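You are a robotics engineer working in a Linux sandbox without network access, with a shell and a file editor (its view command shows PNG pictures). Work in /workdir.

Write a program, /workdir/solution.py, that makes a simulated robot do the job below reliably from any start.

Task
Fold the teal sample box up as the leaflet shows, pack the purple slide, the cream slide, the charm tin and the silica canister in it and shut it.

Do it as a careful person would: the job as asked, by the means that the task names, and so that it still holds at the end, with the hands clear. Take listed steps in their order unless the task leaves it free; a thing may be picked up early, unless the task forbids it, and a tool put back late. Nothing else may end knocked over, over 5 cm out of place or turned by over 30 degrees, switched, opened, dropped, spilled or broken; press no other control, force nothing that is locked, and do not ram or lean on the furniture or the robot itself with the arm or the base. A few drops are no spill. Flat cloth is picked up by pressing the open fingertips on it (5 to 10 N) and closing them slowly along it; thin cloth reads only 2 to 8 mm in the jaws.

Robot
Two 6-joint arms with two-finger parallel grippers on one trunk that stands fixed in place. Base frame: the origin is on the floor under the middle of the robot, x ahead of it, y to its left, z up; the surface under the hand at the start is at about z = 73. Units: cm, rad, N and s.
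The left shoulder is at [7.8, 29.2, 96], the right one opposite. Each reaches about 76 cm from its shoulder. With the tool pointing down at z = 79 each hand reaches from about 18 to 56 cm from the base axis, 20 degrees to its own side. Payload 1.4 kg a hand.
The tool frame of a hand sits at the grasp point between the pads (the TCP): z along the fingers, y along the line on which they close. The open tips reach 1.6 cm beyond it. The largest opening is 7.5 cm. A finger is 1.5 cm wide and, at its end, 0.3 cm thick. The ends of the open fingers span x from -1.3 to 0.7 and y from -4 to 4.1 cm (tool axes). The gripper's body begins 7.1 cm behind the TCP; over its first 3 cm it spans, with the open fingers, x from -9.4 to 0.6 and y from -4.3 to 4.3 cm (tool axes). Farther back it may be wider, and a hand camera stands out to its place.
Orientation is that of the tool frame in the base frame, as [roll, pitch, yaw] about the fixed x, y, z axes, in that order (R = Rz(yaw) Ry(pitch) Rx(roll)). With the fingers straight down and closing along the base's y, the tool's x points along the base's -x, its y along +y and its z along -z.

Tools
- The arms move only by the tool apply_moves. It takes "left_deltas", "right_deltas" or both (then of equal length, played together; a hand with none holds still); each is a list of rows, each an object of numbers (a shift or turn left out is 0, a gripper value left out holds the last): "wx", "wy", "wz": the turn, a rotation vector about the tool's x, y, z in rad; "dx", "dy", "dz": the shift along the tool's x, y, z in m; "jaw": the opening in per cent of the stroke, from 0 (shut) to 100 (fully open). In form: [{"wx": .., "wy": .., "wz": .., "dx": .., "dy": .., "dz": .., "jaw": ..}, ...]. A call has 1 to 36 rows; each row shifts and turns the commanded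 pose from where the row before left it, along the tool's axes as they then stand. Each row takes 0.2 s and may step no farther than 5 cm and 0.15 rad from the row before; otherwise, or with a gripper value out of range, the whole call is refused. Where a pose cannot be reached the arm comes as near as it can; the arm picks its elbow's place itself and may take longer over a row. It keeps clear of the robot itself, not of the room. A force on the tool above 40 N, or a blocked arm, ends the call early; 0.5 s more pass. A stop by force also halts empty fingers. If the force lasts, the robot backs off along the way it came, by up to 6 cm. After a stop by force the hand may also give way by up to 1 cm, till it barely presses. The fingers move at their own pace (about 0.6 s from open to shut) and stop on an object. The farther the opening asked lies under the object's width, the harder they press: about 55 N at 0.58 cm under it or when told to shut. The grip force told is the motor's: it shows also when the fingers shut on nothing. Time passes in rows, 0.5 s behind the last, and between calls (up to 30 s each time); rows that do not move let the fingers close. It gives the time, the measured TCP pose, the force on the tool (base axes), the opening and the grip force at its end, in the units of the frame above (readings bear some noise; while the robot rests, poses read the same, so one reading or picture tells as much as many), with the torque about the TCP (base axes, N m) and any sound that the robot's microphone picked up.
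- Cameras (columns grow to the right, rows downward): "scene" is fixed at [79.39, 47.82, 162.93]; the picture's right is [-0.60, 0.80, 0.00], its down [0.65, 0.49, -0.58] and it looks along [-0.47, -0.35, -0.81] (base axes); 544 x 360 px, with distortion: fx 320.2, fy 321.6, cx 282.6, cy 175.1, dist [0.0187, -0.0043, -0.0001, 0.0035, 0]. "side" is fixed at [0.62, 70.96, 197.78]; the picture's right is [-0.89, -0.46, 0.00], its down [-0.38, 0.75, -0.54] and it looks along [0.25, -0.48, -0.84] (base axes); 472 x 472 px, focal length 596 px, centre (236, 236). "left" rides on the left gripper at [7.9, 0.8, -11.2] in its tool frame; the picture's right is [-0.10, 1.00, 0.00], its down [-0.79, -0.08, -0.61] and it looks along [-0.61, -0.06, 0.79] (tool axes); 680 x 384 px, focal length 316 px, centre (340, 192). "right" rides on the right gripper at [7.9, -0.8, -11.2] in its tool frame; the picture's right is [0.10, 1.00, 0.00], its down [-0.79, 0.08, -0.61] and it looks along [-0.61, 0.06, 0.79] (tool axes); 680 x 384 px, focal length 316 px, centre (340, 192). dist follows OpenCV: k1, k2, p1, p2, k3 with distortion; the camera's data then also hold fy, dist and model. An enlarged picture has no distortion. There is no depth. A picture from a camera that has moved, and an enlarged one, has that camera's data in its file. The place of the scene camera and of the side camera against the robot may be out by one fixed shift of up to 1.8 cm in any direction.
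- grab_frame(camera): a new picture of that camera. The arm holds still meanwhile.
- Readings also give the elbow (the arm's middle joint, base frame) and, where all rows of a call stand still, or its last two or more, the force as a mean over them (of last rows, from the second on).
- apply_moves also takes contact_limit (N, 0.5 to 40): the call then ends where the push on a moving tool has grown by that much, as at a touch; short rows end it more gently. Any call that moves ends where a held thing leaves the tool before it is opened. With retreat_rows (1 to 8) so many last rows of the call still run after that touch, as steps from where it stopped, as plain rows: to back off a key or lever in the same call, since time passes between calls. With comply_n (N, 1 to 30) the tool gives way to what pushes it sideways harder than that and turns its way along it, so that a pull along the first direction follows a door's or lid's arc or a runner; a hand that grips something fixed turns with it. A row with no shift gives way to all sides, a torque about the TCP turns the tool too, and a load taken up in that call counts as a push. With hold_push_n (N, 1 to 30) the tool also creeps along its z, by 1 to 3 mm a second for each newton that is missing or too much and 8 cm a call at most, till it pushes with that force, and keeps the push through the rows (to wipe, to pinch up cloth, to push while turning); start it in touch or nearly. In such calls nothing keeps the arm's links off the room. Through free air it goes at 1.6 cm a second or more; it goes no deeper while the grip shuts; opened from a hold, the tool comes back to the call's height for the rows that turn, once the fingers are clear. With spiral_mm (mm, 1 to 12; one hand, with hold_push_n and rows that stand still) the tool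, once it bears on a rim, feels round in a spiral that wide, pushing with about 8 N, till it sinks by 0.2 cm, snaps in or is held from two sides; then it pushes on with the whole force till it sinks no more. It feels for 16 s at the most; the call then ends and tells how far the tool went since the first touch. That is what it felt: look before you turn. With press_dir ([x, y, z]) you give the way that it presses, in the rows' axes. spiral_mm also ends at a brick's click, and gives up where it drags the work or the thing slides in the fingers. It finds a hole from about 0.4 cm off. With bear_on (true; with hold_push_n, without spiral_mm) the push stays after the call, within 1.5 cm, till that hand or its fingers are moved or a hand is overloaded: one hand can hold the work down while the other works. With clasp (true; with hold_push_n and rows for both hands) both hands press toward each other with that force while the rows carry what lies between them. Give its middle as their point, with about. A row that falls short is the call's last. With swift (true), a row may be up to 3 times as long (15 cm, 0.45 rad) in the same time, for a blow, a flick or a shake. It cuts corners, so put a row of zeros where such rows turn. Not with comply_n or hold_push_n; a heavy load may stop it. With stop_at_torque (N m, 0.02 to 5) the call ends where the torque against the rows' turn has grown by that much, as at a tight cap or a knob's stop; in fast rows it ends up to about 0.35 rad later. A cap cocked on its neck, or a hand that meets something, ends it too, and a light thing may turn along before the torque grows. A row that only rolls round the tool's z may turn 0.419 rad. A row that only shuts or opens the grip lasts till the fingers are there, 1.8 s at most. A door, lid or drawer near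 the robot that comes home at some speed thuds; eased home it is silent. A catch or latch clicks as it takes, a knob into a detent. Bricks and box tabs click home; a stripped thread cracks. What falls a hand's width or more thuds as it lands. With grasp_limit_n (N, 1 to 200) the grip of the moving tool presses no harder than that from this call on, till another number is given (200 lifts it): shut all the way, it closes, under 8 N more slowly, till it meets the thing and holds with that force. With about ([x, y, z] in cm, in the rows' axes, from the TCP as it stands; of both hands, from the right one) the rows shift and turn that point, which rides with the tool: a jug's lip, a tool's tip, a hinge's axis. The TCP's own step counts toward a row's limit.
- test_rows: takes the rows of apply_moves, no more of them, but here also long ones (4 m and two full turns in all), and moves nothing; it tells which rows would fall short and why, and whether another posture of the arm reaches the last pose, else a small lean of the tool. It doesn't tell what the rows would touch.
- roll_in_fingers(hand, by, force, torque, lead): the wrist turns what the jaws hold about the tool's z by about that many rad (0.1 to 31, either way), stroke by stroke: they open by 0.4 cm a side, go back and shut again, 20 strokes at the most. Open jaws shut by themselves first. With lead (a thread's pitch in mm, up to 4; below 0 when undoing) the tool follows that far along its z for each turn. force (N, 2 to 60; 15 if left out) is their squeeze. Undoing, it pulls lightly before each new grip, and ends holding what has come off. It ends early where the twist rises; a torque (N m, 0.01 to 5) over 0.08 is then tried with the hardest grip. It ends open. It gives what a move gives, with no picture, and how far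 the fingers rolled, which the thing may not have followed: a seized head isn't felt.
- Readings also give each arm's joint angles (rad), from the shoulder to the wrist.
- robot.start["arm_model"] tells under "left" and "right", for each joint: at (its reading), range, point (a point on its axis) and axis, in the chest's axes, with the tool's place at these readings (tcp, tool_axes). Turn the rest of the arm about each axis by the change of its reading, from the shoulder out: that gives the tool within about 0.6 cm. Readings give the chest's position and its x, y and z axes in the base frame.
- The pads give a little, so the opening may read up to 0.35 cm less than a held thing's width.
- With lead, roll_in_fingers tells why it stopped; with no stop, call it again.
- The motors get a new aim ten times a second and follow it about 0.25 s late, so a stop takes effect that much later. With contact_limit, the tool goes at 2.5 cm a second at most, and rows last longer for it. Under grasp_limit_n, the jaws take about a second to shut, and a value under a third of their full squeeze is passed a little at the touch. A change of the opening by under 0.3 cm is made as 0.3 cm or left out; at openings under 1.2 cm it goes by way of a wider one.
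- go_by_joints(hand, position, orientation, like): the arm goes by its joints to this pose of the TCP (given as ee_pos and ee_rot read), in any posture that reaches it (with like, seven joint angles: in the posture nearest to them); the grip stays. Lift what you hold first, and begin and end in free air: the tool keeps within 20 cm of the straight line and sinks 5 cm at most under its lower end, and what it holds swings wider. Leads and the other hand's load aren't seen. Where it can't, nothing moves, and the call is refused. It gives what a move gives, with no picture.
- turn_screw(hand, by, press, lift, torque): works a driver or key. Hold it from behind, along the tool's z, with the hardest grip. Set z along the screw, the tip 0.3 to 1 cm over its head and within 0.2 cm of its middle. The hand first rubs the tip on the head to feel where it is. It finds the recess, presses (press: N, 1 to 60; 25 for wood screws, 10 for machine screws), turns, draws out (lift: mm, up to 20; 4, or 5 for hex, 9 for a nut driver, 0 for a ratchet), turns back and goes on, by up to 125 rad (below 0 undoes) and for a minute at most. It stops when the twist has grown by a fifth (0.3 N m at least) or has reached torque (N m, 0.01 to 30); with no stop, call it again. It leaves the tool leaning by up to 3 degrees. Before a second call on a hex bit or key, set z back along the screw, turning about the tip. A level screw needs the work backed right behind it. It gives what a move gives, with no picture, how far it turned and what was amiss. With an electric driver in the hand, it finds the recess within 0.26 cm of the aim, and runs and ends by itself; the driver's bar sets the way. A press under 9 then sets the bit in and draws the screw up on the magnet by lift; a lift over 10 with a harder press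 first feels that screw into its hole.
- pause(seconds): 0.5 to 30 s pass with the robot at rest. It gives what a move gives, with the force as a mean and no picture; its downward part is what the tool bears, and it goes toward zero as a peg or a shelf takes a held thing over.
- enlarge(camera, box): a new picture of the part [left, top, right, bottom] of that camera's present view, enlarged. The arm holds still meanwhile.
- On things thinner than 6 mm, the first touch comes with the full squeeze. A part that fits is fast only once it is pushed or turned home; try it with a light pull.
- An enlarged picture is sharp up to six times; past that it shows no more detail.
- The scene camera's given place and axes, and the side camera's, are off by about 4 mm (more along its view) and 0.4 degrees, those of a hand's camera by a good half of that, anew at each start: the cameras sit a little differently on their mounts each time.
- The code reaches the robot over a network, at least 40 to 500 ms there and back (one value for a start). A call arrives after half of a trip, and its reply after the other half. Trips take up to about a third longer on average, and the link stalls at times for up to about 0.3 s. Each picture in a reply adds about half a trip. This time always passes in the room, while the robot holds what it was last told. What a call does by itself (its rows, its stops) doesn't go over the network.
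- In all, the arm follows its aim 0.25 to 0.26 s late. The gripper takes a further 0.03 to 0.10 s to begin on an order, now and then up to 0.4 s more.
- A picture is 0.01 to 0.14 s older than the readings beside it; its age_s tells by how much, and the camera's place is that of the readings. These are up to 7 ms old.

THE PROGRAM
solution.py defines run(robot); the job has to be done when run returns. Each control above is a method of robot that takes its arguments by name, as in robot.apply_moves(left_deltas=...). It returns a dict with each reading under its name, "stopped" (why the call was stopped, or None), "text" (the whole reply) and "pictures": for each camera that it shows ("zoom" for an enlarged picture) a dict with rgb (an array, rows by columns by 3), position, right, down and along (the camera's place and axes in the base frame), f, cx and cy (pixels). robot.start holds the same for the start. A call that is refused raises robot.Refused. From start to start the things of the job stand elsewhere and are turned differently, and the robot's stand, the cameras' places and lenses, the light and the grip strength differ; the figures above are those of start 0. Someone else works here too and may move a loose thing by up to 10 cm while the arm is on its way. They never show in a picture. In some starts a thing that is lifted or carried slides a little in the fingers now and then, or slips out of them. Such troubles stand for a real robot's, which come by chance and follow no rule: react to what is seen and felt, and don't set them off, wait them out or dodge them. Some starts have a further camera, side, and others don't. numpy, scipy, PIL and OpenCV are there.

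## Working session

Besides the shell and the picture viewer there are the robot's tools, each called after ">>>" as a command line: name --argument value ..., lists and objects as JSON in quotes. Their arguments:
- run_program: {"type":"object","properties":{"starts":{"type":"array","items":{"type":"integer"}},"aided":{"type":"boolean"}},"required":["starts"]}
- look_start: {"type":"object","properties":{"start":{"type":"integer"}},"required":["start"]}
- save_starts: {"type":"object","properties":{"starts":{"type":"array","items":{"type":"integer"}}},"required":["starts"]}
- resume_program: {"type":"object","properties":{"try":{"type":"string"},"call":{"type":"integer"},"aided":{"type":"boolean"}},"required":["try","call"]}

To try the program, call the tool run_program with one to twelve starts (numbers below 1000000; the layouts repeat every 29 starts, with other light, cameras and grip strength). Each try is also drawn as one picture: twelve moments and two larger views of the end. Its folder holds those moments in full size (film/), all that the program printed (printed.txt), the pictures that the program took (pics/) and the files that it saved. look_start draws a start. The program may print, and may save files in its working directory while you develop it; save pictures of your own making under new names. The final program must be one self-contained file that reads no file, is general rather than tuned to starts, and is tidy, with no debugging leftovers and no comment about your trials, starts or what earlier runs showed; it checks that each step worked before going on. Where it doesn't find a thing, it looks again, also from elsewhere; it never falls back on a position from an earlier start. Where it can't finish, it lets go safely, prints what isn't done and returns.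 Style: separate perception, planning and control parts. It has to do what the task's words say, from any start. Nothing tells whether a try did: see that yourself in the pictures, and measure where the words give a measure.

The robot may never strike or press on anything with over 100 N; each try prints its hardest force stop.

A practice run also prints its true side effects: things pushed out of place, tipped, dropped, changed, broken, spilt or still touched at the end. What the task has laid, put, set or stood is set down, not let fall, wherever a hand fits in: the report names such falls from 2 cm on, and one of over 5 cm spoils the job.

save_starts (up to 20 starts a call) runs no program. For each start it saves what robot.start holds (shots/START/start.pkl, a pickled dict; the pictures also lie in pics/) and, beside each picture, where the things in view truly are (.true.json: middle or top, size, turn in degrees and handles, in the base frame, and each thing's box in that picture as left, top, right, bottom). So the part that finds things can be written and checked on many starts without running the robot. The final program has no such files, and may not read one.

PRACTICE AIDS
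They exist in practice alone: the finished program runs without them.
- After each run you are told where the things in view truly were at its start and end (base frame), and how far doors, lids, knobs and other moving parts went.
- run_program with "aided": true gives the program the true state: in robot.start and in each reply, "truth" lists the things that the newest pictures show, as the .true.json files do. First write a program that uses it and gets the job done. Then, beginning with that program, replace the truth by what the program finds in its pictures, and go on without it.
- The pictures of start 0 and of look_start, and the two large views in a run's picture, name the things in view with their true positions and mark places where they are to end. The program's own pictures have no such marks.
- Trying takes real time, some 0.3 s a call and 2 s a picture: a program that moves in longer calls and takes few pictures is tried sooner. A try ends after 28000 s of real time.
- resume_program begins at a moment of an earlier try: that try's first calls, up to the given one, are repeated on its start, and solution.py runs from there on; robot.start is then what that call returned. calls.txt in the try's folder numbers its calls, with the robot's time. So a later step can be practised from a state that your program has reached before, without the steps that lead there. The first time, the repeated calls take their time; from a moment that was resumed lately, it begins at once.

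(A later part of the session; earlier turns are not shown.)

```bash
cd /workdir && cat src/c_planning.py
```

```text
# ======================================================================================================
# Planning: strokes of a hand, and how well they fit
# ======================================================================================================

MOST_LAG = 0.3  # rad; an arm that lags much more than this counts as blocked
FULL_GRIP = 200


@dataclass
class Aim:
    """A waypoint: the tool's true pose, and the force that it is to exert there with its point `at`."""
    pose: np.ndarray
    opening: float
    box: Box = None  # the shape of the box by then
    push: np.ndarray = (0, 0, 0)
    at: np.ndarray = (0, 0, FINGER_TIP)
    pace: float = 1.0  # cm a row on the way there
    wait: int = 0  # still rows once there
    grip: float = FULL_GRIP
    feel: bool = False  # whether to check there if the push was right


@dataclass
class Stroke:
    """The waypoints of one hand from free air to free air; its fingers may touch the named panels."""
    hand: str
    aims: list
    touches: tuple = ()
    merit: float = 0.0
    joints: np.ndarray = None


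def commanded_joints(belief, hand, aims):
    """The joint commands that bring the soft, miscalibrated arm to the aims, and their least margin."""
    arm = belief.arms[hand]
    joints, margin = arm.solve(np.array([aim.pose for aim in aims]))
    give = arm.torques(joints, [aim.at for aim in aims], [aim.push for aim in aims]) * (MOTOR_GIVE + LINK_GIVE)
    lag = np.linalg.norm((arm.chain(joints)[2] * give[..., None]).sum(1), axis=1, keepdims=True)
    joints = joints - belief.joint_errors(hand, joints - belief[hand, "offset"]) + give / np.maximum(1, lag / MOST_LAG)
    if margin.min() < 0:
        return joints, margin.min()
    if abs(np.diff(joints, axis=0)).max(initial=0) > 1.6:
        return joints, -1
    return joints, arm.solve(arm.tool(joints))[1].min()


def finger_distance(points, opening):
    """Lower bound of the distance from points in the tool's frame to the wedge-shaped fingers."""
    x, y, back = points[:, 0], abs(points[:, 1]) - opening / 2, FINGER_TIP - points[:, 2]
    return np.max([-y, (y - 0.3 - 0.32 * back) * 0.95, x - 0.7, (-1.3 - 0.93 * back - x) * 0.73, -back, back - 9], 0)


def body_distance(points):
    def to_block(centre, half):
        return np.linalg.norm(np.maximum(abs(points - centre) - half, 0), axis=1)

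    return np.minimum(to_block((-4.4, 0, -13.1), (5, 4.5, 6)), to_block((5, 0, -13), (5.5, 2.4, 2.6)))


BODY_CORNERS = np.array([*itertools.product((0.6, -9.4), (-4.5, 4.5), (-7.1, -19)),
                         *itertools.product((10.5,), (-2.4, 2.4), (-10.4, -15.6))])


def hand_points(aim):
    """Points on the surface of the hand at an aim."""
    fingers = [(x, side * (aim.opening / 2 + y), FINGER_TIP - back) for side in (1, -1) for back in np.arange(9)
               for x in np.linspace(0.7, -1.3 - 0.93 * back, 2 + back // 2) for y in (0, 0.3 + 0.32 * back)]
    body = itertools.product(np.linspace(0.6, -9.4, 4), np.linspace(-4.5, 4.5, 4), np.linspace(-7.1, -19, 5))
    camera = itertools.product((3, 6, 8.5, 10.5), (-2.4, 0, 2.4), (-10.4, -13, -15.6))
    return moved(aim.pose, [*fingers, *body, *camera])


def hand_room(stroke, points):
    """Least room between a hand along its stroke and some points."""
    local = [(moved(inverse(aim.pose), points), aim.opening) for aim in stroke.aims]
    return min(min(finger_distance(p, opening).min(), body_distance(p).min()) for p, opening in local)


def clearance(stroke, obstacles):
    """Least room (cm) between the hand and all that it is not to touch."""
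    room = 9.0
    for aim in stroke.aims:
        to_tool = inverse(aim.pose)
        others = moved(to_tool, np.vstack([aim.box.cloud(without=stroke.touches), obstacles]))
        everything = np.vstack([others, moved(to_tool, aim.box.cloud())])
        room = min(room, finger_distance(others, aim.opening).min() + 0.8, body_distance(everything).min() - 0.3,
                   moved(aim.pose, BODY_CORNERS)[:, 2].min() - TABLE - 0.5)
    return room


LINK_RADII = np.repeat([6.4, 6.4, 3.5], 5)


def link_points(arm, joints):
    """Points along the forearm, the wrist and the hand."""
    _, points, axes = arm.chain(joints)
    ends = np.concatenate([points[:, 2:5], points[:, 4:5] + 14 * axes[:, 5:]], 1)
    shares = np.linspace(0, 1, 5)[:, None]
    return (ends[:, :3, None] + np.diff(ends, axis=1)[:, :, None] * shares).reshape(len(joints), -1, 3)


def trunk_room(arm, joints):
    points = link_points(arm, joints)
    return (np.hypot(np.maximum(points[..., 0] - 18, 0), np.maximum(points[..., 2] - 87, 0)) - LINK_RADII * 0.8).min()


def arm_room(belief, first, second):
    a, b = (link_points(belief.arms[stroke.hand], stroke.joints).reshape(-1, len(LINK_RADII), 1, 3)
            for stroke in (first, second))
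    distances = np.linalg.norm(a[:, None] - b.swapaxes(1, 2), axis=-1)
    return (distances - LINK_RADII - LINK_RADII[:, None]).min()


def comfort(room, enough):
    """Zero where there is room enough, falling to -1 where there is none."""
    return -max(0.0, 1 - room / enough) ** 2


def ranked(belief, strokes, obstacles, keep=40):
    """The strokes that can be made, best first."""
    reachable = []
    for stroke in strokes:
        stroke.joints, margin = commanded_joints(belief, stroke.hand, stroke.aims)
        if margin > 0.03:
            stroke.merit += comfort(margin, 0.2) + comfort(trunk_room(belief.arms[stroke.hand], stroke.joints), 3)
            reachable.append(stroke)
    clear = []
    for stroke in sorted(reachable, key=lambda stroke: -stroke.merit):
        room = clearance(stroke, obstacles)
        if room > 0:
            stroke.merit += comfort(room, 1.5)
            clear.append(stroke)
        if len(clear) == keep:
            break
    return sorted(clear, key=lambda stroke: -stroke.merit)


# ======================================================================================================
# Planning: the ways to fold
# ======================================================================================================

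FOLDING_MOMENT = 0.55  # N cm for each cm of a crease's length


def panel_width(name):
    """How far the free edge lies from the crease, across the panel's middle."""
    panel = PANELS[name]
    reaches = (panel.outline - panel.hinge) @ np.array([-panel.axis[1], panel.axis[0]])
    return reaches[0 if name == "inner" else reaches.argmax()]


def lowest_corner(R):
    """The tool's x of that corner of a fingertip which hangs lowest."""
    return 0.3 if R[2, 0] < 0 else -1.2


def leaning(up, out, axis, lean, flip):
    """Fingers down, closing across the crease, and leaning along it."""
    return rotation(out, lean) @ tool_axes(-up, flip * axis)


def lifting_strokes(box, name, places):
    """Raises a flat panel a little: one finger presses beside the crease, the other grips the free edge.

    The first pinch has only the card's thickness to hold on to; the second gets under the raised edge.
    """
    point, axis, out, up = box.fold_axes(name)
    span = panel_width(name) + 1.0
    wide = span + 0.6
    for hand, along, lean, flip, swing in itertools.product(HANDS, places, (-28, -15, 15, 28), (1, -1), (35, 30)):
        R = leaning(up, out, axis, lean, flip)
        outer = np.sign(R[:, 1] @ out)
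        foot = point + along * axis - 1.0 * out + CARD / 2 * up

        def aim(width, angle, opening, height=0.0, press=0, share=0.0, **more):
            tip = np.array([lowest_corner(R), -outer * width / 2, FINGER_TIP])
            return Aim(tool_pose(foot + height * up, rotation(axis, angle) @ R, tip), opening,
                       box.folded({name: max(angle, 0)}), -press * up, tip + outer * share * width * EY, **more)

        def pinch(press, grip, angle, wait):
            held = dict(press=press, grip=grip)
            return [aim(wide, -2, wide, height=0.3, pace=1.5), aim(wide, -2, wide, press=press / 2, share=0.5),
                    aim(wide, -2, wide, press=press, share=0.2, wait=1, pace=1.5),
                    aim(span, -2, 0, share=0.2, wait=7, **held), aim(span, 5, 0, **held),
                    aim(span, angle / 2, 0, **held), aim(span, angle, 0, wait=wait, **held),
                    aim(wide - 0.5, angle, wide, press=press / 3, wait=1, pace=2.5),
                    aim(wide, angle - 4, wide, height=1, pace=2), aim(wide, 10, wide, height=1.5, pace=2.5)]

        aims = [aim(wide, 0, wide, height=4), *pinch(19, 8, 22, 8), *pinch(14, 5, swing, 20),
                aim(wide, 5, wide, height=5, pace=2.5)]
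        yield Stroke(hand, aims, touched_with(name), merit=(swing - 35) / 20 - abs(lean) / 200)


def touched_with(name):
    return (*creases_under(name), "base", *children(name))


def children(name):
    return [child for child in CREASES if name in creases_under(child)[1:]]


def rest_angle(folded_to):
    """Where a crease springs back to from this angle."""
    return 0.56 * folded_to


def crease_moment(name, angle, rest):
    """What it takes (N cm) to bend a crease to this angle from where it rests."""
    panel = PANELS[name]
    springy = max(15, 0.75 * rest)
    return FOLDING_MOMENT * np.ptp(panel.outline @ panel.axis) * np.clip((angle - rest) / springy, 0, 1)


def sweeping_strokes(box, name, places, end, outermost=None, depth=1.6, tilts=(20, 10, 0)):
    """Folds a raised panel over with the pad of the trailing finger, and eases it back.

    Where more panels follow, the pad slides under the outermost one like a ramp, so that they do not buckle.
    """
    point, axis, out, up = box.fold_axes(name)
    outermost = outermost or name
    edge = box.crease(outermost)[0] + panel_width(outermost) * np.cross(box.direction(EZ, outermost), axis) - point
    width, first = math.hypot(edge @ out, edge @ up), math.degrees(math.atan2(edge @ up, edge @ out))
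    for hand, along, tilt, lean, flip in itertools.product(HANDS, places, tilts, (-30, -15, 0, 15, 30), (1, -1)):
        R = rotation(axis, -tilt) @ leaning(up, out, axis, lean, flip)
        tip = np.array([lowest_corner(R), np.sign(R[:, 1] @ out) * FULL_OPENING / 2, FINGER_TIP])
        down = -up * cos(tilt) - out * sin(tilt)

        def aim(angle, rest, aside=np.zeros(3), **more):
            radial, normal = out * cos(angle) + up * sin(angle), up * cos(angle) - out * sin(angle)
            if angle < 90 - tilt:
                offset, lever = (width - 0.2) * radial + min(depth, (width * sin(angle) - 0.1) / cos(tilt)) * down, width
            else:
                offset, lever = (width - depth) * radial - CARD / 2 * normal, width - depth
            push = normal * crease_moment(name, angle, rest) / lever - 1.5 * up * (width * sin(angle) < 1.2)
            return Aim(tool_pose(point + along * axis + offset + aside, R, tip), FULL_OPENING,
                       box.folded({name: angle}), push, tip, **more)

        rest = rest_angle(end)
        ready = aim(first, first, (1.4 + 1.6 * sin(tilt)) * out)
        aims = [raised(ready, 5), ready]
        aims += [aim(angle, first, pace=0.7, feel=angle > 60) for angle in first + (end - first) * np.linspace(0, 1, 11) ** 1.3]
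        aims += [aim(end, first, feel=True, wait=2)]
        aims += [aim(angle, rest) for angle in np.linspace(end, rest - 14, 6)[1:]]
        aims += [aim(rest - 14, rest, -(depth + 0.5) * down, pace=2)]
        aims += [raised(aims[-1], 3)]
        yield Stroke(hand, aims, touched_with(name), merit=(tilt - tilts[0]) / 60 - abs(lean) / 300)


SHUT_FINGERS = np.array([(x, side * (0.3 + 0.32 * back), FINGER_TIP - back) for back in np.arange(0, 7, 0.25)
                         for x in np.linspace(0.5, -1.3 - 0.93 * back, 4) for side in (1, -1)])
TIP = np.array([0, 0, FINGER_TIP])


def touching(box, name, R, spot, rest, off=0.0, **more):
    """The aim at which the shut fingers, their tip over a spot (x, y) of a panel, meet its outer face."""
    frame, panel = box.frames[name], PANELS[name]
    local = (SHUT_FINGERS - TIP) @ R.T @ frame[:3, :3] + (*spot, 0)
    over = ((local[:, :2] > panel.outline.min(0)) & (local[:, :2] < panel.outline.max(0))).all(1)
    first = np.argmax(np.where(over, local[:, 2], -9))
    lever = np.cross(local[first] - (*panel.hinge, 0), EZ) @ (*panel.axis, 0)
    push = frame[:3, 2] * crease_moment(name, box.angles[name], rest) / max(lever, 2)
    tip = moved(frame, (*spot, -local[first, 2] - off))
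    return Aim(tool_pose(tip, R, TIP), 0, box, push, SHUT_FINGERS[first], **more)


def raised(aim, by, **changes):
    return replace(aim, **dict(pose=shifted(aim.pose, by * EZ), push=np.zeros(3), wait=0, pace=2, feel=False) | changes)


def ear_strokes(box, name, end):
    """Carries an ear round its upright crease, then stands its side wall up again.

    The fingers meet the ear low and far out: a push high up would tip the wall in and jam the ear on the floor.
    """
    side, first = PANELS[name].parent, box.angles[name]
    box = box.folded({side: 84})
    point, axis, out, inward = box.fold_axes(name)
    sx, sy = np.sign(PANELS[name].hinge)
    for hand, lean, overhang, facing in itertools.product(HANDS, (18, 27, 36), (-15, -5, 5, 15, 25), (50, 75, 100, 125)):
        fingers = -EZ - out * math.tan(math.radians(lean)) - inward * (1, 1, 0) * math.tan(math.radians(overhang))
        R = tool_axes(fingers, rotation(axis, facing) @ inward)

        def on_ear(angle, rest, **more):
            height, radius = (np.interp(angle, (40, 100), ends) for ends in ((1.7, 3.0), (4.5, 4.2)))
            spot = sx * (HALF_LENGTH + height), sy * (7.33 + radius)
            return touching(box.folded({name: angle}), name, R, spot, rest, **more)

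        def on_side(angle, **more):
            return touching(box.folded({side: angle, name: rest}), side, R, (sx * 14.8, sy * 4.5), 80, **more)

        rest = rest_angle(end)
        ready = on_ear(first, first, off=1.8)
        aims = [raised(ready, 6), ready]
        aims += [on_ear(angle, first, pace=0.7, feel=angle > 60) for angle in np.linspace(first, end, 9)]
        aims += [on_ear(end, first, feel=True, wait=2)]
        aims += [on_ear(angle, rest) for angle in np.linspace(end, rest - 25, 5)[1:]]
        ready = on_side(66, off=0.7)
        aims += [raised(aims[-1], 4.5), raised(ready, 3.2), ready, on_side(100, pace=0.7, wait=1), on_side(72, off=0.5, pace=0.5)]
        aims += [raised(aims[-1], 4)]
        contact = moved(inverse(aims[3].box.frames[name]) @ aims[3].pose, aims[3].at)
        tipping = (abs(contact[0]) - HALF_LENGTH) / (abs(contact[1]) - 7.33)
        yield Stroke(hand, aims, (side, *children(side)), merit=-2 * max(0, tipping - 0.4) - abs(facing - 75) / 200 - abs(overhang + 5) / 150)


def righting_strokes(box, side):
    """Stands a side wall up that leans outward."""
    point, axis, out, up = box.fold_axes(side)
    for hand, along, tilt, lean, flip in itertools.product(HANDS, (-3, 0, 3), (20, 10, 0), (-25, 0, 25), (1, -1)):
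        R = rotation(axis, -tilt) @ leaning(up, out, axis, lean, flip)

        def aim(angle, **more):
            return touching(box.folded({side: angle}), side, R, (np.sign(PANELS[side].hinge[0]) * 14.8, along), 80, **more)

        ready = aim(box.angles[side] - 5, off=1)
        aims = [raised(ready, 4), ready, aim(90, pace=0.7), aim(101, pace=0.7, wait=1), aim(75, off=0.5, pace=0.5)]
        yield Stroke(hand, aims + [raised(aims[-1], 4)], (side, *children(side)),
                     merit=tilt / 100 - abs(lean) / 200)


FRONT = ("front", "top", "inner")


def rolling_strokes(box, places):
    """Raises the front wall, rolls the inner wall over the ears and pinches both till the tabs are home."""
    point, axis, out, up = box.fold_axes("front")
    first = np.array([box.angles[name] for name in FRONT])
    free_edge, inset = -14.225 - panel_width("inner"), 1.5
    for hand, along, lean, flip in itertools.product(HANDS, places, (-15, 0, 15), (1, -1)):
        upright = leaning(up, out, axis, lean, flip)
        leading = -np.sign(upright[:, 1] @ out)

        def aim(angles, tilt, push=0.0, pull=0.0, opening=None, aside=np.zeros(3), **more):
            """The leading finger meets the inner wall near its free edge; the other backs the front wall."""
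            shape = box.folded(dict(zip(FRONT, angles)))
            R, slope = rotation(axis, -tilt) @ upright, sum(angles)
            target = shape.point(-along, free_edge + inset, 0, "inner")
            if slope < 108 - tilt:
                edge = shape.point(-along, free_edge + 0.2, 0, "inner")
                down = -up * cos(tilt - 18) - out * sin(tilt - 18)
                target = edge + down * min(inset, (edge[2] - TABLE - 0.3) / cos(tilt - 18))
            if opening is None:
                opening = (shape.point(0, -13, 0, "front") - target) @ out / cos(tilt)
            at = np.array([lowest_corner(R), leading * (opening / 2 + 0.3 * (slope < 180 - tilt)), FINGER_TIP])
            force = push * shape.direction(EZ, "inner") * (1 if slope < 185 else EZ) - pull * out
            return Aim(tool_pose(target + aside, R, at), opening, shape, force, at, **more)

        ready = aim(first, 42, opening=0, aside=2 * out)
        aims = [raised(ready, 4), ready]
        aims += [aim((front, first[1] + 6 * share, first[2] + 6 * share), 42, 1.2 * share, opening=0)
                 for front, share in zip(np.linspace(first[0], 93, 5), np.linspace(0, 1, 5))]
        aims += [aim((93, 22, 12), 35, 2.5, 0.5, 0), aim((93, 38, 13), 28, 2.5, 0.5, 2),
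                 aim((93, 54, 13), 20, 2.6, 0.7, 5), aim((93, 70, 13), 14, 2.8, 1, 6.2)]
        aims += [aim((91, 80, inner), tilt, 5, 1.5, pace=0.6, feel=True) for inner, tilt in ((18, 10), (30, 6), (45, 3))]
        shut = box.folded(dict.fromkeys(FRONT, 90))

        def astride(height, opening, press=0, **more):
            at = np.array([lowest_corner(upright), -leading * opening / 2, FINGER_TIP])
            target = box.point(-along, -HALF_WIDTH - CARD / 2, CARD + height)
            return Aim(tool_pose(target, upright, at), opening, shut, -press * up, at * (1, 0, 1), **more)

        aims += [astride(1.5, 3.9, 7, pace=0.6), astride(0, 3.6, 9, pace=0.6, wait=1), astride(0.3, 3.6, wait=1),
                 replace(astride(0.3, 0.9, wait=8, grip=25), opening=0), astride(0.3, 1.0, wait=1)]
        aims += [replace(aims[-1], opening=3.5, wait=3)]
        aims += [raised(aims[-1], 7)]
        yield Stroke(hand, aims, (*FRONT, "base"), merit=-abs(lean) / 100 - abs(along) / 30)


def holding_strokes(box, hand, spots, press=20):
    """Pins the box down with both fingertips."""
    for (x, y), bearing, lean, flip in itertools.product(spots, range(0, 360, 30), (15, 30), (1, -1)):
        R = tool_axes(-EZ * cos(lean) - toward(bearing) * sin(lean), flip * toward(bearing))
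        tip = np.array([lowest_corner(R), 0, FINGER_TIP])

        def aim(height, press=0, **more):
            return Aim(tool_pose(box.point(x, y, CARD + height), R, tip), 6, box, -press * EZ, tip, **more)

        yield Stroke(hand, [aim(8), aim(0.8, pace=2), aim(0, press / 3, pace=0.6), aim(0, press, wait=1)],
                     ("base", "front", "back", "lid"))
```

```bash
cd /workdir && cat src/d_control.py src/e_task.py dev/dbg.py
```

```text
# ======================================================================================================
# Control
# ======================================================================================================

MOST_ROWS = 36
TRAVEL_HEIGHT = TABLE + 14


def row_between(A, B):
    step = inverse(A) @ B
    values = (*step[:3, 3] / 100, *turn_vector(step[:3, :3]))
    return dict(zip(("dx", "dy", "dz", "wx", "wy", "wz"), map(float, values)))


def steps_between(start, goal, pace):
    distance, angle = gap(start, goal)
    count = math.ceil(max(distance / pace, angle / min(0.145, 0.04 * pace), 1))
    return [between(start, goal, (i + 1) / count) for i in range(count)]


class Stopped(Exception):
    """A move ended early."""


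class Arms:
    """Turns aims into rows, and keeps track of what is commanded and what is read."""

    def __init__(self, robot, belief):
        self.robot, self.belief = robot, belief
        self.grips = dict.fromkeys(HANDS, FULL_GRIP)
        self.carrying = dict.fromkeys(HANDS, False)
        self.take(robot.start)
        self.commands = dict(self.poses)
        self.told_openings = dict(self.openings)

    def take(self, reading):
        self.reading = reading
        self.poses = {hand: pose(reading[hand + "_ee_pos"],
                                 Rotation.from_euler("xyz", reading[hand + "_ee_rot"]).as_matrix()) for hand in HANDS}
        self.joints = {hand: self.belief.arms[hand].solve(self.poses[hand])[0] for hand in HANDS}
        self.openings = {hand: reading[hand + "_gripper_width"] for hand in HANDS}

    def tool(self, hand):
        """Where the tool truly is."""
        return self.belief.arms[hand].tool(self.belief.actual(hand, self.joints[hand]))

    def view(self, camera):
        picture = self.robot.grab_frame(camera=camera)["pictures"][camera]
        return View(camera, picture, self.joints, self.openings)

    def trailing(self, hand, aim):
        """How far the tool trails an aim along its push, and how far one more newton would bring it."""
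        arm, way = self.belief.arms[hand], unit(aim.push)
        joints = self.belief.actual(hand, self.joints[hand])
        levers = arm.torques(joints, aim.at, way)
        tool = arm.tool(joints - LINK_GIVE * arm.torques(joints, aim.at, aim.push))
        return (moved(aim.pose, aim.at) - moved(tool, aim.at)) @ way, 100 * levers ** 2 @ (MOTOR_GIVE + LINK_GIVE)

    def follow(self, hand, aims):
        """Takes the aims in turn; at those that are felt, the push is fitted to what the card needs."""
        extra, batch = 0.0, []
        for aim in aims:
            if aim.feel:
                aim = replace(aim, push=aim.push + extra * unit(aim.push))
            batch.append(aim)
            if aim.feel:
                self.pass_through(hand, batch)
                lag, give = self.trailing(hand, aim)
                extra, batch = np.clip(extra + 0.7 * lag / give, -0.8 * np.linalg.norm(aim.push), 8), []
        if batch:
            self.pass_through(hand, batch)

    def pass_through(self, hand, aims):
        poses = self.belief.arms[hand].tool(commanded_joints(self.belief, hand, aims)[0])
        for grip, legs in itertools.groupby(zip(aims, poses), lambda leg: leg[0].grip):
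            path, last = [], self.commands[hand]
            for aim, goal in legs:
                path += [(T, aim.opening) for T in steps_between(last, goal, aim.pace) + [goal] * aim.wait]
                last = goal
            self.play(hand, path, grip)

    def play(self, hand, path, grip):
        """Sends a path of (pose, opening) as rows. Card that slides between the fingers does not end it."""
        while path:
            path = [(T, path[0][1]) for T in steps_between(self.commands[hand], path[0][0], 4.5)] + path[1:]
            rows = []
            for goal, opening in path[:MOST_ROWS]:
                rows.append(row_between(self.commands[hand], goal))
                if len(rows) == 1 or opening != self.told_openings[hand]:
                    rows[-1]["jaw"] = float(np.clip(100 * opening / FULL_OPENING, 0, 100))
                self.commands[hand], self.told_openings[hand] = goal, opening
            options = {} if grip == self.grips[hand] else {"grasp_limit_n": grip}
            self.grips[hand] = grip
            self.take(self.robot.apply_moves(**{hand + "_deltas": rows}, **options))
            why = self.reading["stopped"] or ("out of reach" if "out of reach" in self.reading["text"] else None)
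            if not why:
                path = path[len(rows):]
                continue
            self.commands = dict(self.poses)
            row = re.search(r"row (\d+)", why)
            if "left the tool" not in why or self.carrying[hand] or not row:
                raise Stopped(why)
            path = path[int(row.group(1)):]

    def route(self, hand, start, goal):
        """Free-air poses to a goal: up, across with the joints turning evenly, and down."""
        arm, ends = self.belief.arms[hand], []
        for end in (start, goal):
            rises = [shifted(end, max(0, height - end[2, 3]) * EZ) for height in TRAVEL_HEIGHT - np.arange(8)]
            ends.append(next((T for T in rises if arm.solve(T)[1] > 0.02), end))
        first, last = (arm.solve(end)[0] for end in ends)
        count = max(1, math.ceil(abs(last - first).max() / 0.3))
        return [*arm.tool(np.linspace(first, last, count + 1)), goal]

    def travel(self, hand, aim):
        aims = [Aim(T, aim.opening, pace=3.5, grip=aim.grip) for T in self.route(hand, self.tool(hand), aim.pose)]
        self.follow(hand, aims[:-1] + [replace(aim, pace=2.5, wait=2)])
        distance, angle = gap(self.commands[hand], self.poses[hand])
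        if distance > 0.6 or angle > 0.025:
            self.commands[hand] = self.poses[hand]
            self.follow(hand, [replace(aim, wait=2)])

    def allows(self, paths):
        """Asks the robot whether the hands can take these poses, one hand after the other."""
        total = sum(len(path) for path in paths.values())
        rows, done = {}, 0
        for hand, path in paths.items():
            poses = [self.commands[hand], *path]
            moves = [row_between(a, b) for a, b in zip(poses, poses[1:])]
            rows[hand + "_deltas"] = [{"dx": 0.0}] * done + moves + [{"dx": 0.0}] * (total - done - len(moves))
            done += len(moves)
        reply = self.robot.test_rows(**rows)
        return not any("fall short" in key for key in reply)


# ======================================================================================================
# The task
# ======================================================================================================

PARKED = {hand: pose((30, 36 * s, 96), tool_axes(-EZ, -EX)) for hand, s in zip(HANDS, (1, -1))}


class Job:
    def __init__(self, robot):
        self.belief = Belief(robot.start)
        self.arms = Arms(robot, self.belief)
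        self.obstacles = np.zeros((0, 3))

    @property
    def box(self):
        return self.belief.box

    def look(self, camera):
        return self.belief.update(self.arms.view(camera))

    def park(self, hand):
        if gap(self.arms.tool(hand), PARKED[hand])[0] > 3:
            self.arms.travel(hand, Aim(PARKED[hand], self.arms.told_openings[hand]))

    def path(self, stroke, most, back=True):
        """The poses of a stroke, with the way there and back, thinned out."""
        hand = stroke.hand
        there = self.arms.route(hand, self.arms.tool(hand), stroke.aims[0].pose)[:-1]
        home = self.arms.route(hand, stroke.aims[-1].pose, PARKED[hand]) if back else []
        aims = [Aim(T, 0) for T in there] + stroke.aims + [Aim(T, 0) for T in home]
        poses = self.belief.arms[hand].tool(commanded_joints(self.belief, hand, aims)[0])
        return list(poses[np.unique(np.linspace(0, len(poses) - 1, most).round().astype(int))])

    def choose(self, strokes):
        for stroke in ranked(self.belief, strokes, self.obstacles)[:8]:
            self.park(other(stroke.hand))
            if self.arms.allows({stroke.hand: self.path(stroke, 30)}):
                return stroke
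        raise Unfinished("no way to reach")

    def choose_held(self, strokes, spots):
        """A stroke, and a hold of the other hand that leaves room for it."""
        box, pairs = self.box, []
        strokes = ranked(self.belief, strokes, self.obstacles, 20)
        for hand in {stroke.hand for stroke in strokes}:
            holds = ranked(self.belief, holding_strokes(box, other(hand), spots), self.obstacles, 150)
            for stroke in (stroke for stroke in strokes if stroke.hand == hand):
                swept = np.vstack([aim.box.cloud(without=holds[0].touches) for aim in stroke.aims[::3]])
                for hold in holds:
                    pressing = replace(hold, joints=hold.joints[-1:])
                    room = arm_room(self.belief, stroke, pressing)
                    if room > -1:
                        lever = np.linalg.norm(hold.aims[-1].pose[:2, 3] - stroke.aims[2].pose[:2, 3])
                        pairs.append((stroke.merit + hold.merit + comfort(room, 7) - lever / 100, stroke, hold, swept))
        for hand in HANDS:
            self.park(hand)
        tried = 0
        for merit, stroke, hold, swept in sorted(pairs, key=lambda pair: -pair[0]):
            if (clearance(replace(hold, aims=hold.aims[-1:]), swept) > 0.8
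                    and hand_room(stroke, hand_points(hold.aims[-1])) > 2):
                if self.arms.allows({hold.hand: self.path(hold, 8, False), stroke.hand: self.path(stroke, 28)}):
                    return stroke, hold
                tried += 1
                if tried > 25:
                    break
        raise Unfinished("no way to reach with both hands")

    def begin(self, stroke, planned_at):
        """Takes a hand to its stroke, looks once more, and returns the aims moved to where the box is."""
        self.arms.travel(stroke.hand, stroke.aims[0])
        self.look(stroke.hand)
        change = self.box.place @ inverse(planned_at)
        return [replace(aim, pose=change @ aim.pose, push=change[:3, :3] @ aim.push) for aim in stroke.aims]

    def make(self, strokes):
        place = self.box.place
        stroke = self.choose(strokes)
        self.arms.follow(stroke.hand, self.begin(stroke, place))
        return stroke

    def make_held(self, strokes, spots):
        place = self.box.place
        stroke, hold = self.choose_held(strokes, spots)
        holding = self.begin(hold, place)
        self.arms.follow(hold.hand, holding)
        self.arms.follow(stroke.hand, self.begin(stroke, place))
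        self.park(stroke.hand)
        self.arms.follow(hold.hand, holding[-2::-1])
        return stroke, hold


# ---------------------------------------------------------------- development only
import pickle, sys, time, os, traceback
np.set_printoptions(precision=2, suppress=True, linewidth=200)
TRUE_NAMES={'front':'front wall','top':'wall top','inner':'inner wall','back':'back wall','lid':'lid','flap':'lid flap','side+':'right side','side-':'left side','front ear+':'right front ear','front ear-':'left front ear','back ear+':'right back ear','back ear-':'left back ear','wing+':'right lid wing','wing-':'left lid wing'}
def short(n): return ''.join(w[0] for w in n[:-1].split())+n[-1] if n[-1] in '+-' else n
def f1(v): return '['+' '.join(f'{x:.1f}' for x in v)+']'
def f2(v): return '['+' '.join(f'{x:.2f}' for x in v)+']'
MUTE=set()
class Spy:
    """wraps the robot: counts calls, keeps the truth, logs"""
    def __init__(s,robot,n=0):
        s.r=robot; s.start=robot.start; s.n=n; s.truth={}; s.fresh=set(); s.log=open('log.txt','w'); s.see(robot.start); s.Refused=robot.Refused; s.views=[]; s.mute=MUTE
    def see(s,r):
        if r.get('truth'):
            t={t['name'].replace('teal sample box','').strip() or 'box':t for t in r['truth']}; s.truth.update(t); s.fresh=set(t)
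    def __getattr__(s,name):
        def call(**kw):
            r=getattr(s.r,name)(**kw); s.n+=1; s.see(r)
            if name=='test_rows': s.log.write(f"{s.n} test {[ (k,v[:150]) for k,v in r.items() if 'short' in k]}\n")
            elif name!='grab_frame' and name!='enlarge':
                snd=[l for l in r['text'].split('\n') if 'sound' in l.lower() or 'heard' in l.lower() or 'click' in l.lower()]
                s.log.write(f"{s.n} {name} {[k for k in kw]} {r['stopped']} {snd} {s.line()}\n")
                if snd or r['stopped']: print('   call',s.n,r['stopped'],snd)
                if 'out of reach' in r['text']: print('   call',s.n,[l[:400] for l in r['text'].split('\n') if 'out of reach' in l])
            s.log.flush(); return r
        return call
    def angles(s): return {k:s.truth[v]['now'] for k,v in TRUE_NAMES.items() if v in s.truth}
    def place(s): b=s.truth['box']; return [b['centre'][0],b['centre'][1],b['yaw']]
    def line(s):
        if 'box' not in s.truth: return ''
        b=s.truth['box']
        return f1(s.place())+(f" t{b['tilt']}" if b['tilt'] else '')+' '+' '.join(f"{short(k)}={a:.0f}"+('' if TRUE_NAMES[k] in s.fresh else '?') for k,a in s.angles().items() if abs(a)>0.5 and k not in s.mute)
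def cheat(belief,spy):
    belief.forget(belief.slots['place'],(.04,.04,.3),spy.place()); belief.expect(spy.angles(),0.5)
def drawn(view,box,k=1):
    im=cv2.resize(view.rgb,None,fx=k,fy=k,interpolation=cv2.INTER_CUBIC)
    for c in cv2.findContours(view.hidden,cv2.RETR_LIST,cv2.CHAIN_APPROX_SIMPLE)[0]: cv2.polylines(im,[c*k],True,(90,90,255),1)
    for n,p in PANELS.items():
        X=moved(box.frames[n],lifted(p.outline,CARD/2))
        for a,b in zip(X,np.roll(X,-1,0)):
            if view.local(a)[2]>2 and view.local(b)[2]>2:
                cv2.line(im,*[tuple(int(t) for t in np.round(((view.pixels(q)+.5)*k-.5)*8)) for q in(a,b)],(255,255,0),1,cv2.LINE_AA,3)
    return im
def save_png(name,im): cv2.imwrite(name,im[...,::-1])
def dump_state(spy,belief,arms,name,extra=None):
    st={k:v for k,v in spy.start.items() if k!='pictures'}
    pickle.dump(dict(n=spy.n,start=st,mean=belief.mean,cov=belief.cov,last=belief.last_joints,cmd=arms.commands,told=arms.told_openings,grips=arms.grips,reading={k:v for k,v in arms.reading.items() if k!='pictures'},truth=spy.truth,extra=extra),open(f'ck_{name}.pkl','wb'))
    print(f'CK {name} call {spy.n}')
def load_state(robot,path):
    d=pickle.load(open(path,'rb')); spy=Spy(robot,d['n']); spy.start=d['start']; spy.truth=d['truth']|spy.truth
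    belief=Belief(d['start']); belief.mean,belief.cov,belief.last_joints=d['mean'],d['cov'],d['last']
    arms=Arms(spy,belief); arms.take(d['reading']); arms.commands,arms.told_openings,arms.grips=d['cmd'],d['told'],d['grips']
    return spy,belief,arms,d['extra']
def desc(s,box=None):
    T=s.aims[min(2,len(s.aims)-1)].pose
    if box: T=inverse(box.place)@T
    return f"{s.hand} m={s.merit:.2f} p={f1(T[:3,3])} z={f2(T[:3,2])} x={f2(T[:3,0])}"
class DevJob(Job):
    """takes the box from the truth"""
    def setup(s,robot,ck=None):
        s.obstacles=np.zeros((0,3))
        if ck: s.spy,s.belief,s.arms,s.extra=load_state(robot,ck)
        else:
            s.spy=Spy(robot); Job.__init__(s,s.spy)
        return s
    def look(s,camera,tag=''):
        v=s.arms.view(camera); cheat(s.belief,s.spy); sh=s.belief.update(v)
        s.spy.log.write(f'   look {camera} {sh:.2f}\n')
        if sh<0.6: print('   look',s.spy.n,camera,round(sh,2))
        save_png(f'v{s.spy.n:03d}_{camera}{tag}.png',drawn(v,s.box))
        pickle.dump((v.camera,v.told,v.focal,v.centre,v.rgb,v.joints,v.openings,s.spy.truth,s.spy.fresh,s.belief.mean),open(f'v{s.spy.n:03d}_{camera}.vw','wb'))
        return sh
    def sync(s,tag=''):
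        s.arms.view('scene'); cheat(s.belief,s.spy); print(tag,s.spy.n,s.spy.line())
    def ck(s,name): dump_state(s.spy,s.belief,s.arms,name)
    def say(s,tag,h):
        M=inverse(s.box.place)@s.arms.tool(h); w=s.arms.openings[h]; r=s.arms.reading
        print(tag,*[f1(moved(M,(-.45,sg*w/2,1.6))) for sg in(1,-1)],'w',w,'F',np.round(s.box.place[:3,:3].T@r.get(h+'_mean force',r[h+'_ft_force']),0),s.spy.line())
    def calibrate(s):
        for h,sg in zip(HANDS,(1,-1)):
            s.park(other(h))
            for p,z,x in(((34,14*sg,94),(0,0,-1),(-1,0,0)),((42,8*sg,86),(0,-.3*sg,-1),(0,sg,0)),((32,2*sg,85),(.3,-.3*sg,-1),(-1,-.6*sg,0)),((46,14*sg,86),(.2,0,-1),(.4,sg,0))):
                s.arms.travel(h,Aim(pose(p,tool_axes(z,np.array(x,float))),7.5)); s.look(h)
            print(h,np.degrees(s.belief[h,'offset']),s.belief[h,'mount'])
def devjob(robot,ck=None): return DevJob.__new__(DevJob).setup(robot,ck)
_take=Arms.take
def _logged_take(s,r):
    _take(s,r)
    if hasattr(s,'commands') and isinstance(s.robot,Spy):
        s.robot.log.write('      '+' | '.join(f"{h[0]} gap {gap(s.commands[h],s.poses[h])[0]:.1f} {np.degrees(gap(s.commands[h],s.poses[h])[1]):.0f}d F{f1(r.get(h+'_mean force',r[h+'_ft_force']))} w{s.openings[h]}" for h in HANDS)+'\n')
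Arms.take=_logged_take
def stepwise(j,hand,aims,tag=''):
    for i,a in enumerate(aims):
        try: j.arms.follow(hand,[a])
        except Stopped as e: print('STOP',i,e); j.say(f'{tag}{i}',hand); return False
        j.say(f'{tag}{i} g{gap(j.arms.commands[hand],j.arms.poses[hand])[0]:.1f}',hand)
    return True
_trail=Arms.trailing
def _logged_trail(s,hand,aim):
    r=_trail(s,hand,aim); s.robot.log.write(f'      feel push {np.linalg.norm(aim.push):.1f} lag {r[0]:.2f} give {r[1]:.2f}\n'); return r
Arms.trailing=_logged_trail
def steps(j,st,aims,names):
    orig=j.arms.pass_through; k=[0]
    def pt(hand,batch):
        for a in batch:
            orig(hand,[a]); t=j.spy.angles(); M=inverse(j.box.place)@j.arms.tool(hand); w=j.arms.openings[hand]
            print(k[0],*[round(a.box.angles[n]) for n in names[:3]],'|',*[round(t[n]) for n in names],f1((moved(M,a.at)-moved(inverse(j.box.place)@a.pose,a.at))),f'w{w:.1f} G{j.arms.reading[hand+"_grasp_force"]:.0f} P{np.linalg.norm(a.push):.1f} g{gap(j.arms.commands[hand],j.arms.poses[hand])[0]:.1f}'); k[0]+=1
    j.arms.pass_through=pt
    try: j.arms.follow(st.hand,aims)
    finally: del j.arms.pass_through
def closeup(j,h,target,direction,dist,name,half=2.5):
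    """puts the hand camera at dist from target looking along direction, saves an enlarged picture"""
    v=j.arms.view(h); cam=inverse(j.arms.poses[h])@v.told; d=unit(direction); best=None
    d0,dist0=d,dist
    for a,dv,dist in itertools.product(range(0,360,15),[np.zeros(3),*BALL*.25],(dist0,dist0+5)):
        d=unit(d0+dv); Rc=tool_axes(d,toward(a)); T=pose(target-d*dist,Rc)@inverse(cam); q,m=j.belief.arms[h].solve(T)
        if m<0.05: continue
        m=min(m,.2)-np.linalg.norm(dv)-dist/50; st=Stroke(h,[Aim(T,7.5,j.box)]); c=clearance(st,j.obstacles); z=hand_points(st.aims[0])[:,2].min()-TABLE
        if c>1.5 and z>1.5 and (best is None or m>best[0]): best=(m,T,dist)
    if best is None: print('no closeup',name); return
    j.arms.travel(h,Aim(best[1],7.5)); v=j.arms.view(h); j.belief.locate(v); u=v.pixels(target); r=v.focal*half/best[2]
    z=j.spy.enlarge(camera=h,box=[int(u[0]-1.6*r),int(u[1]-r),int(u[0]+1.6*r),int(u[1]+r)]); save_png(name+'.png',z['pictures']['zoom']['rgb'])
```

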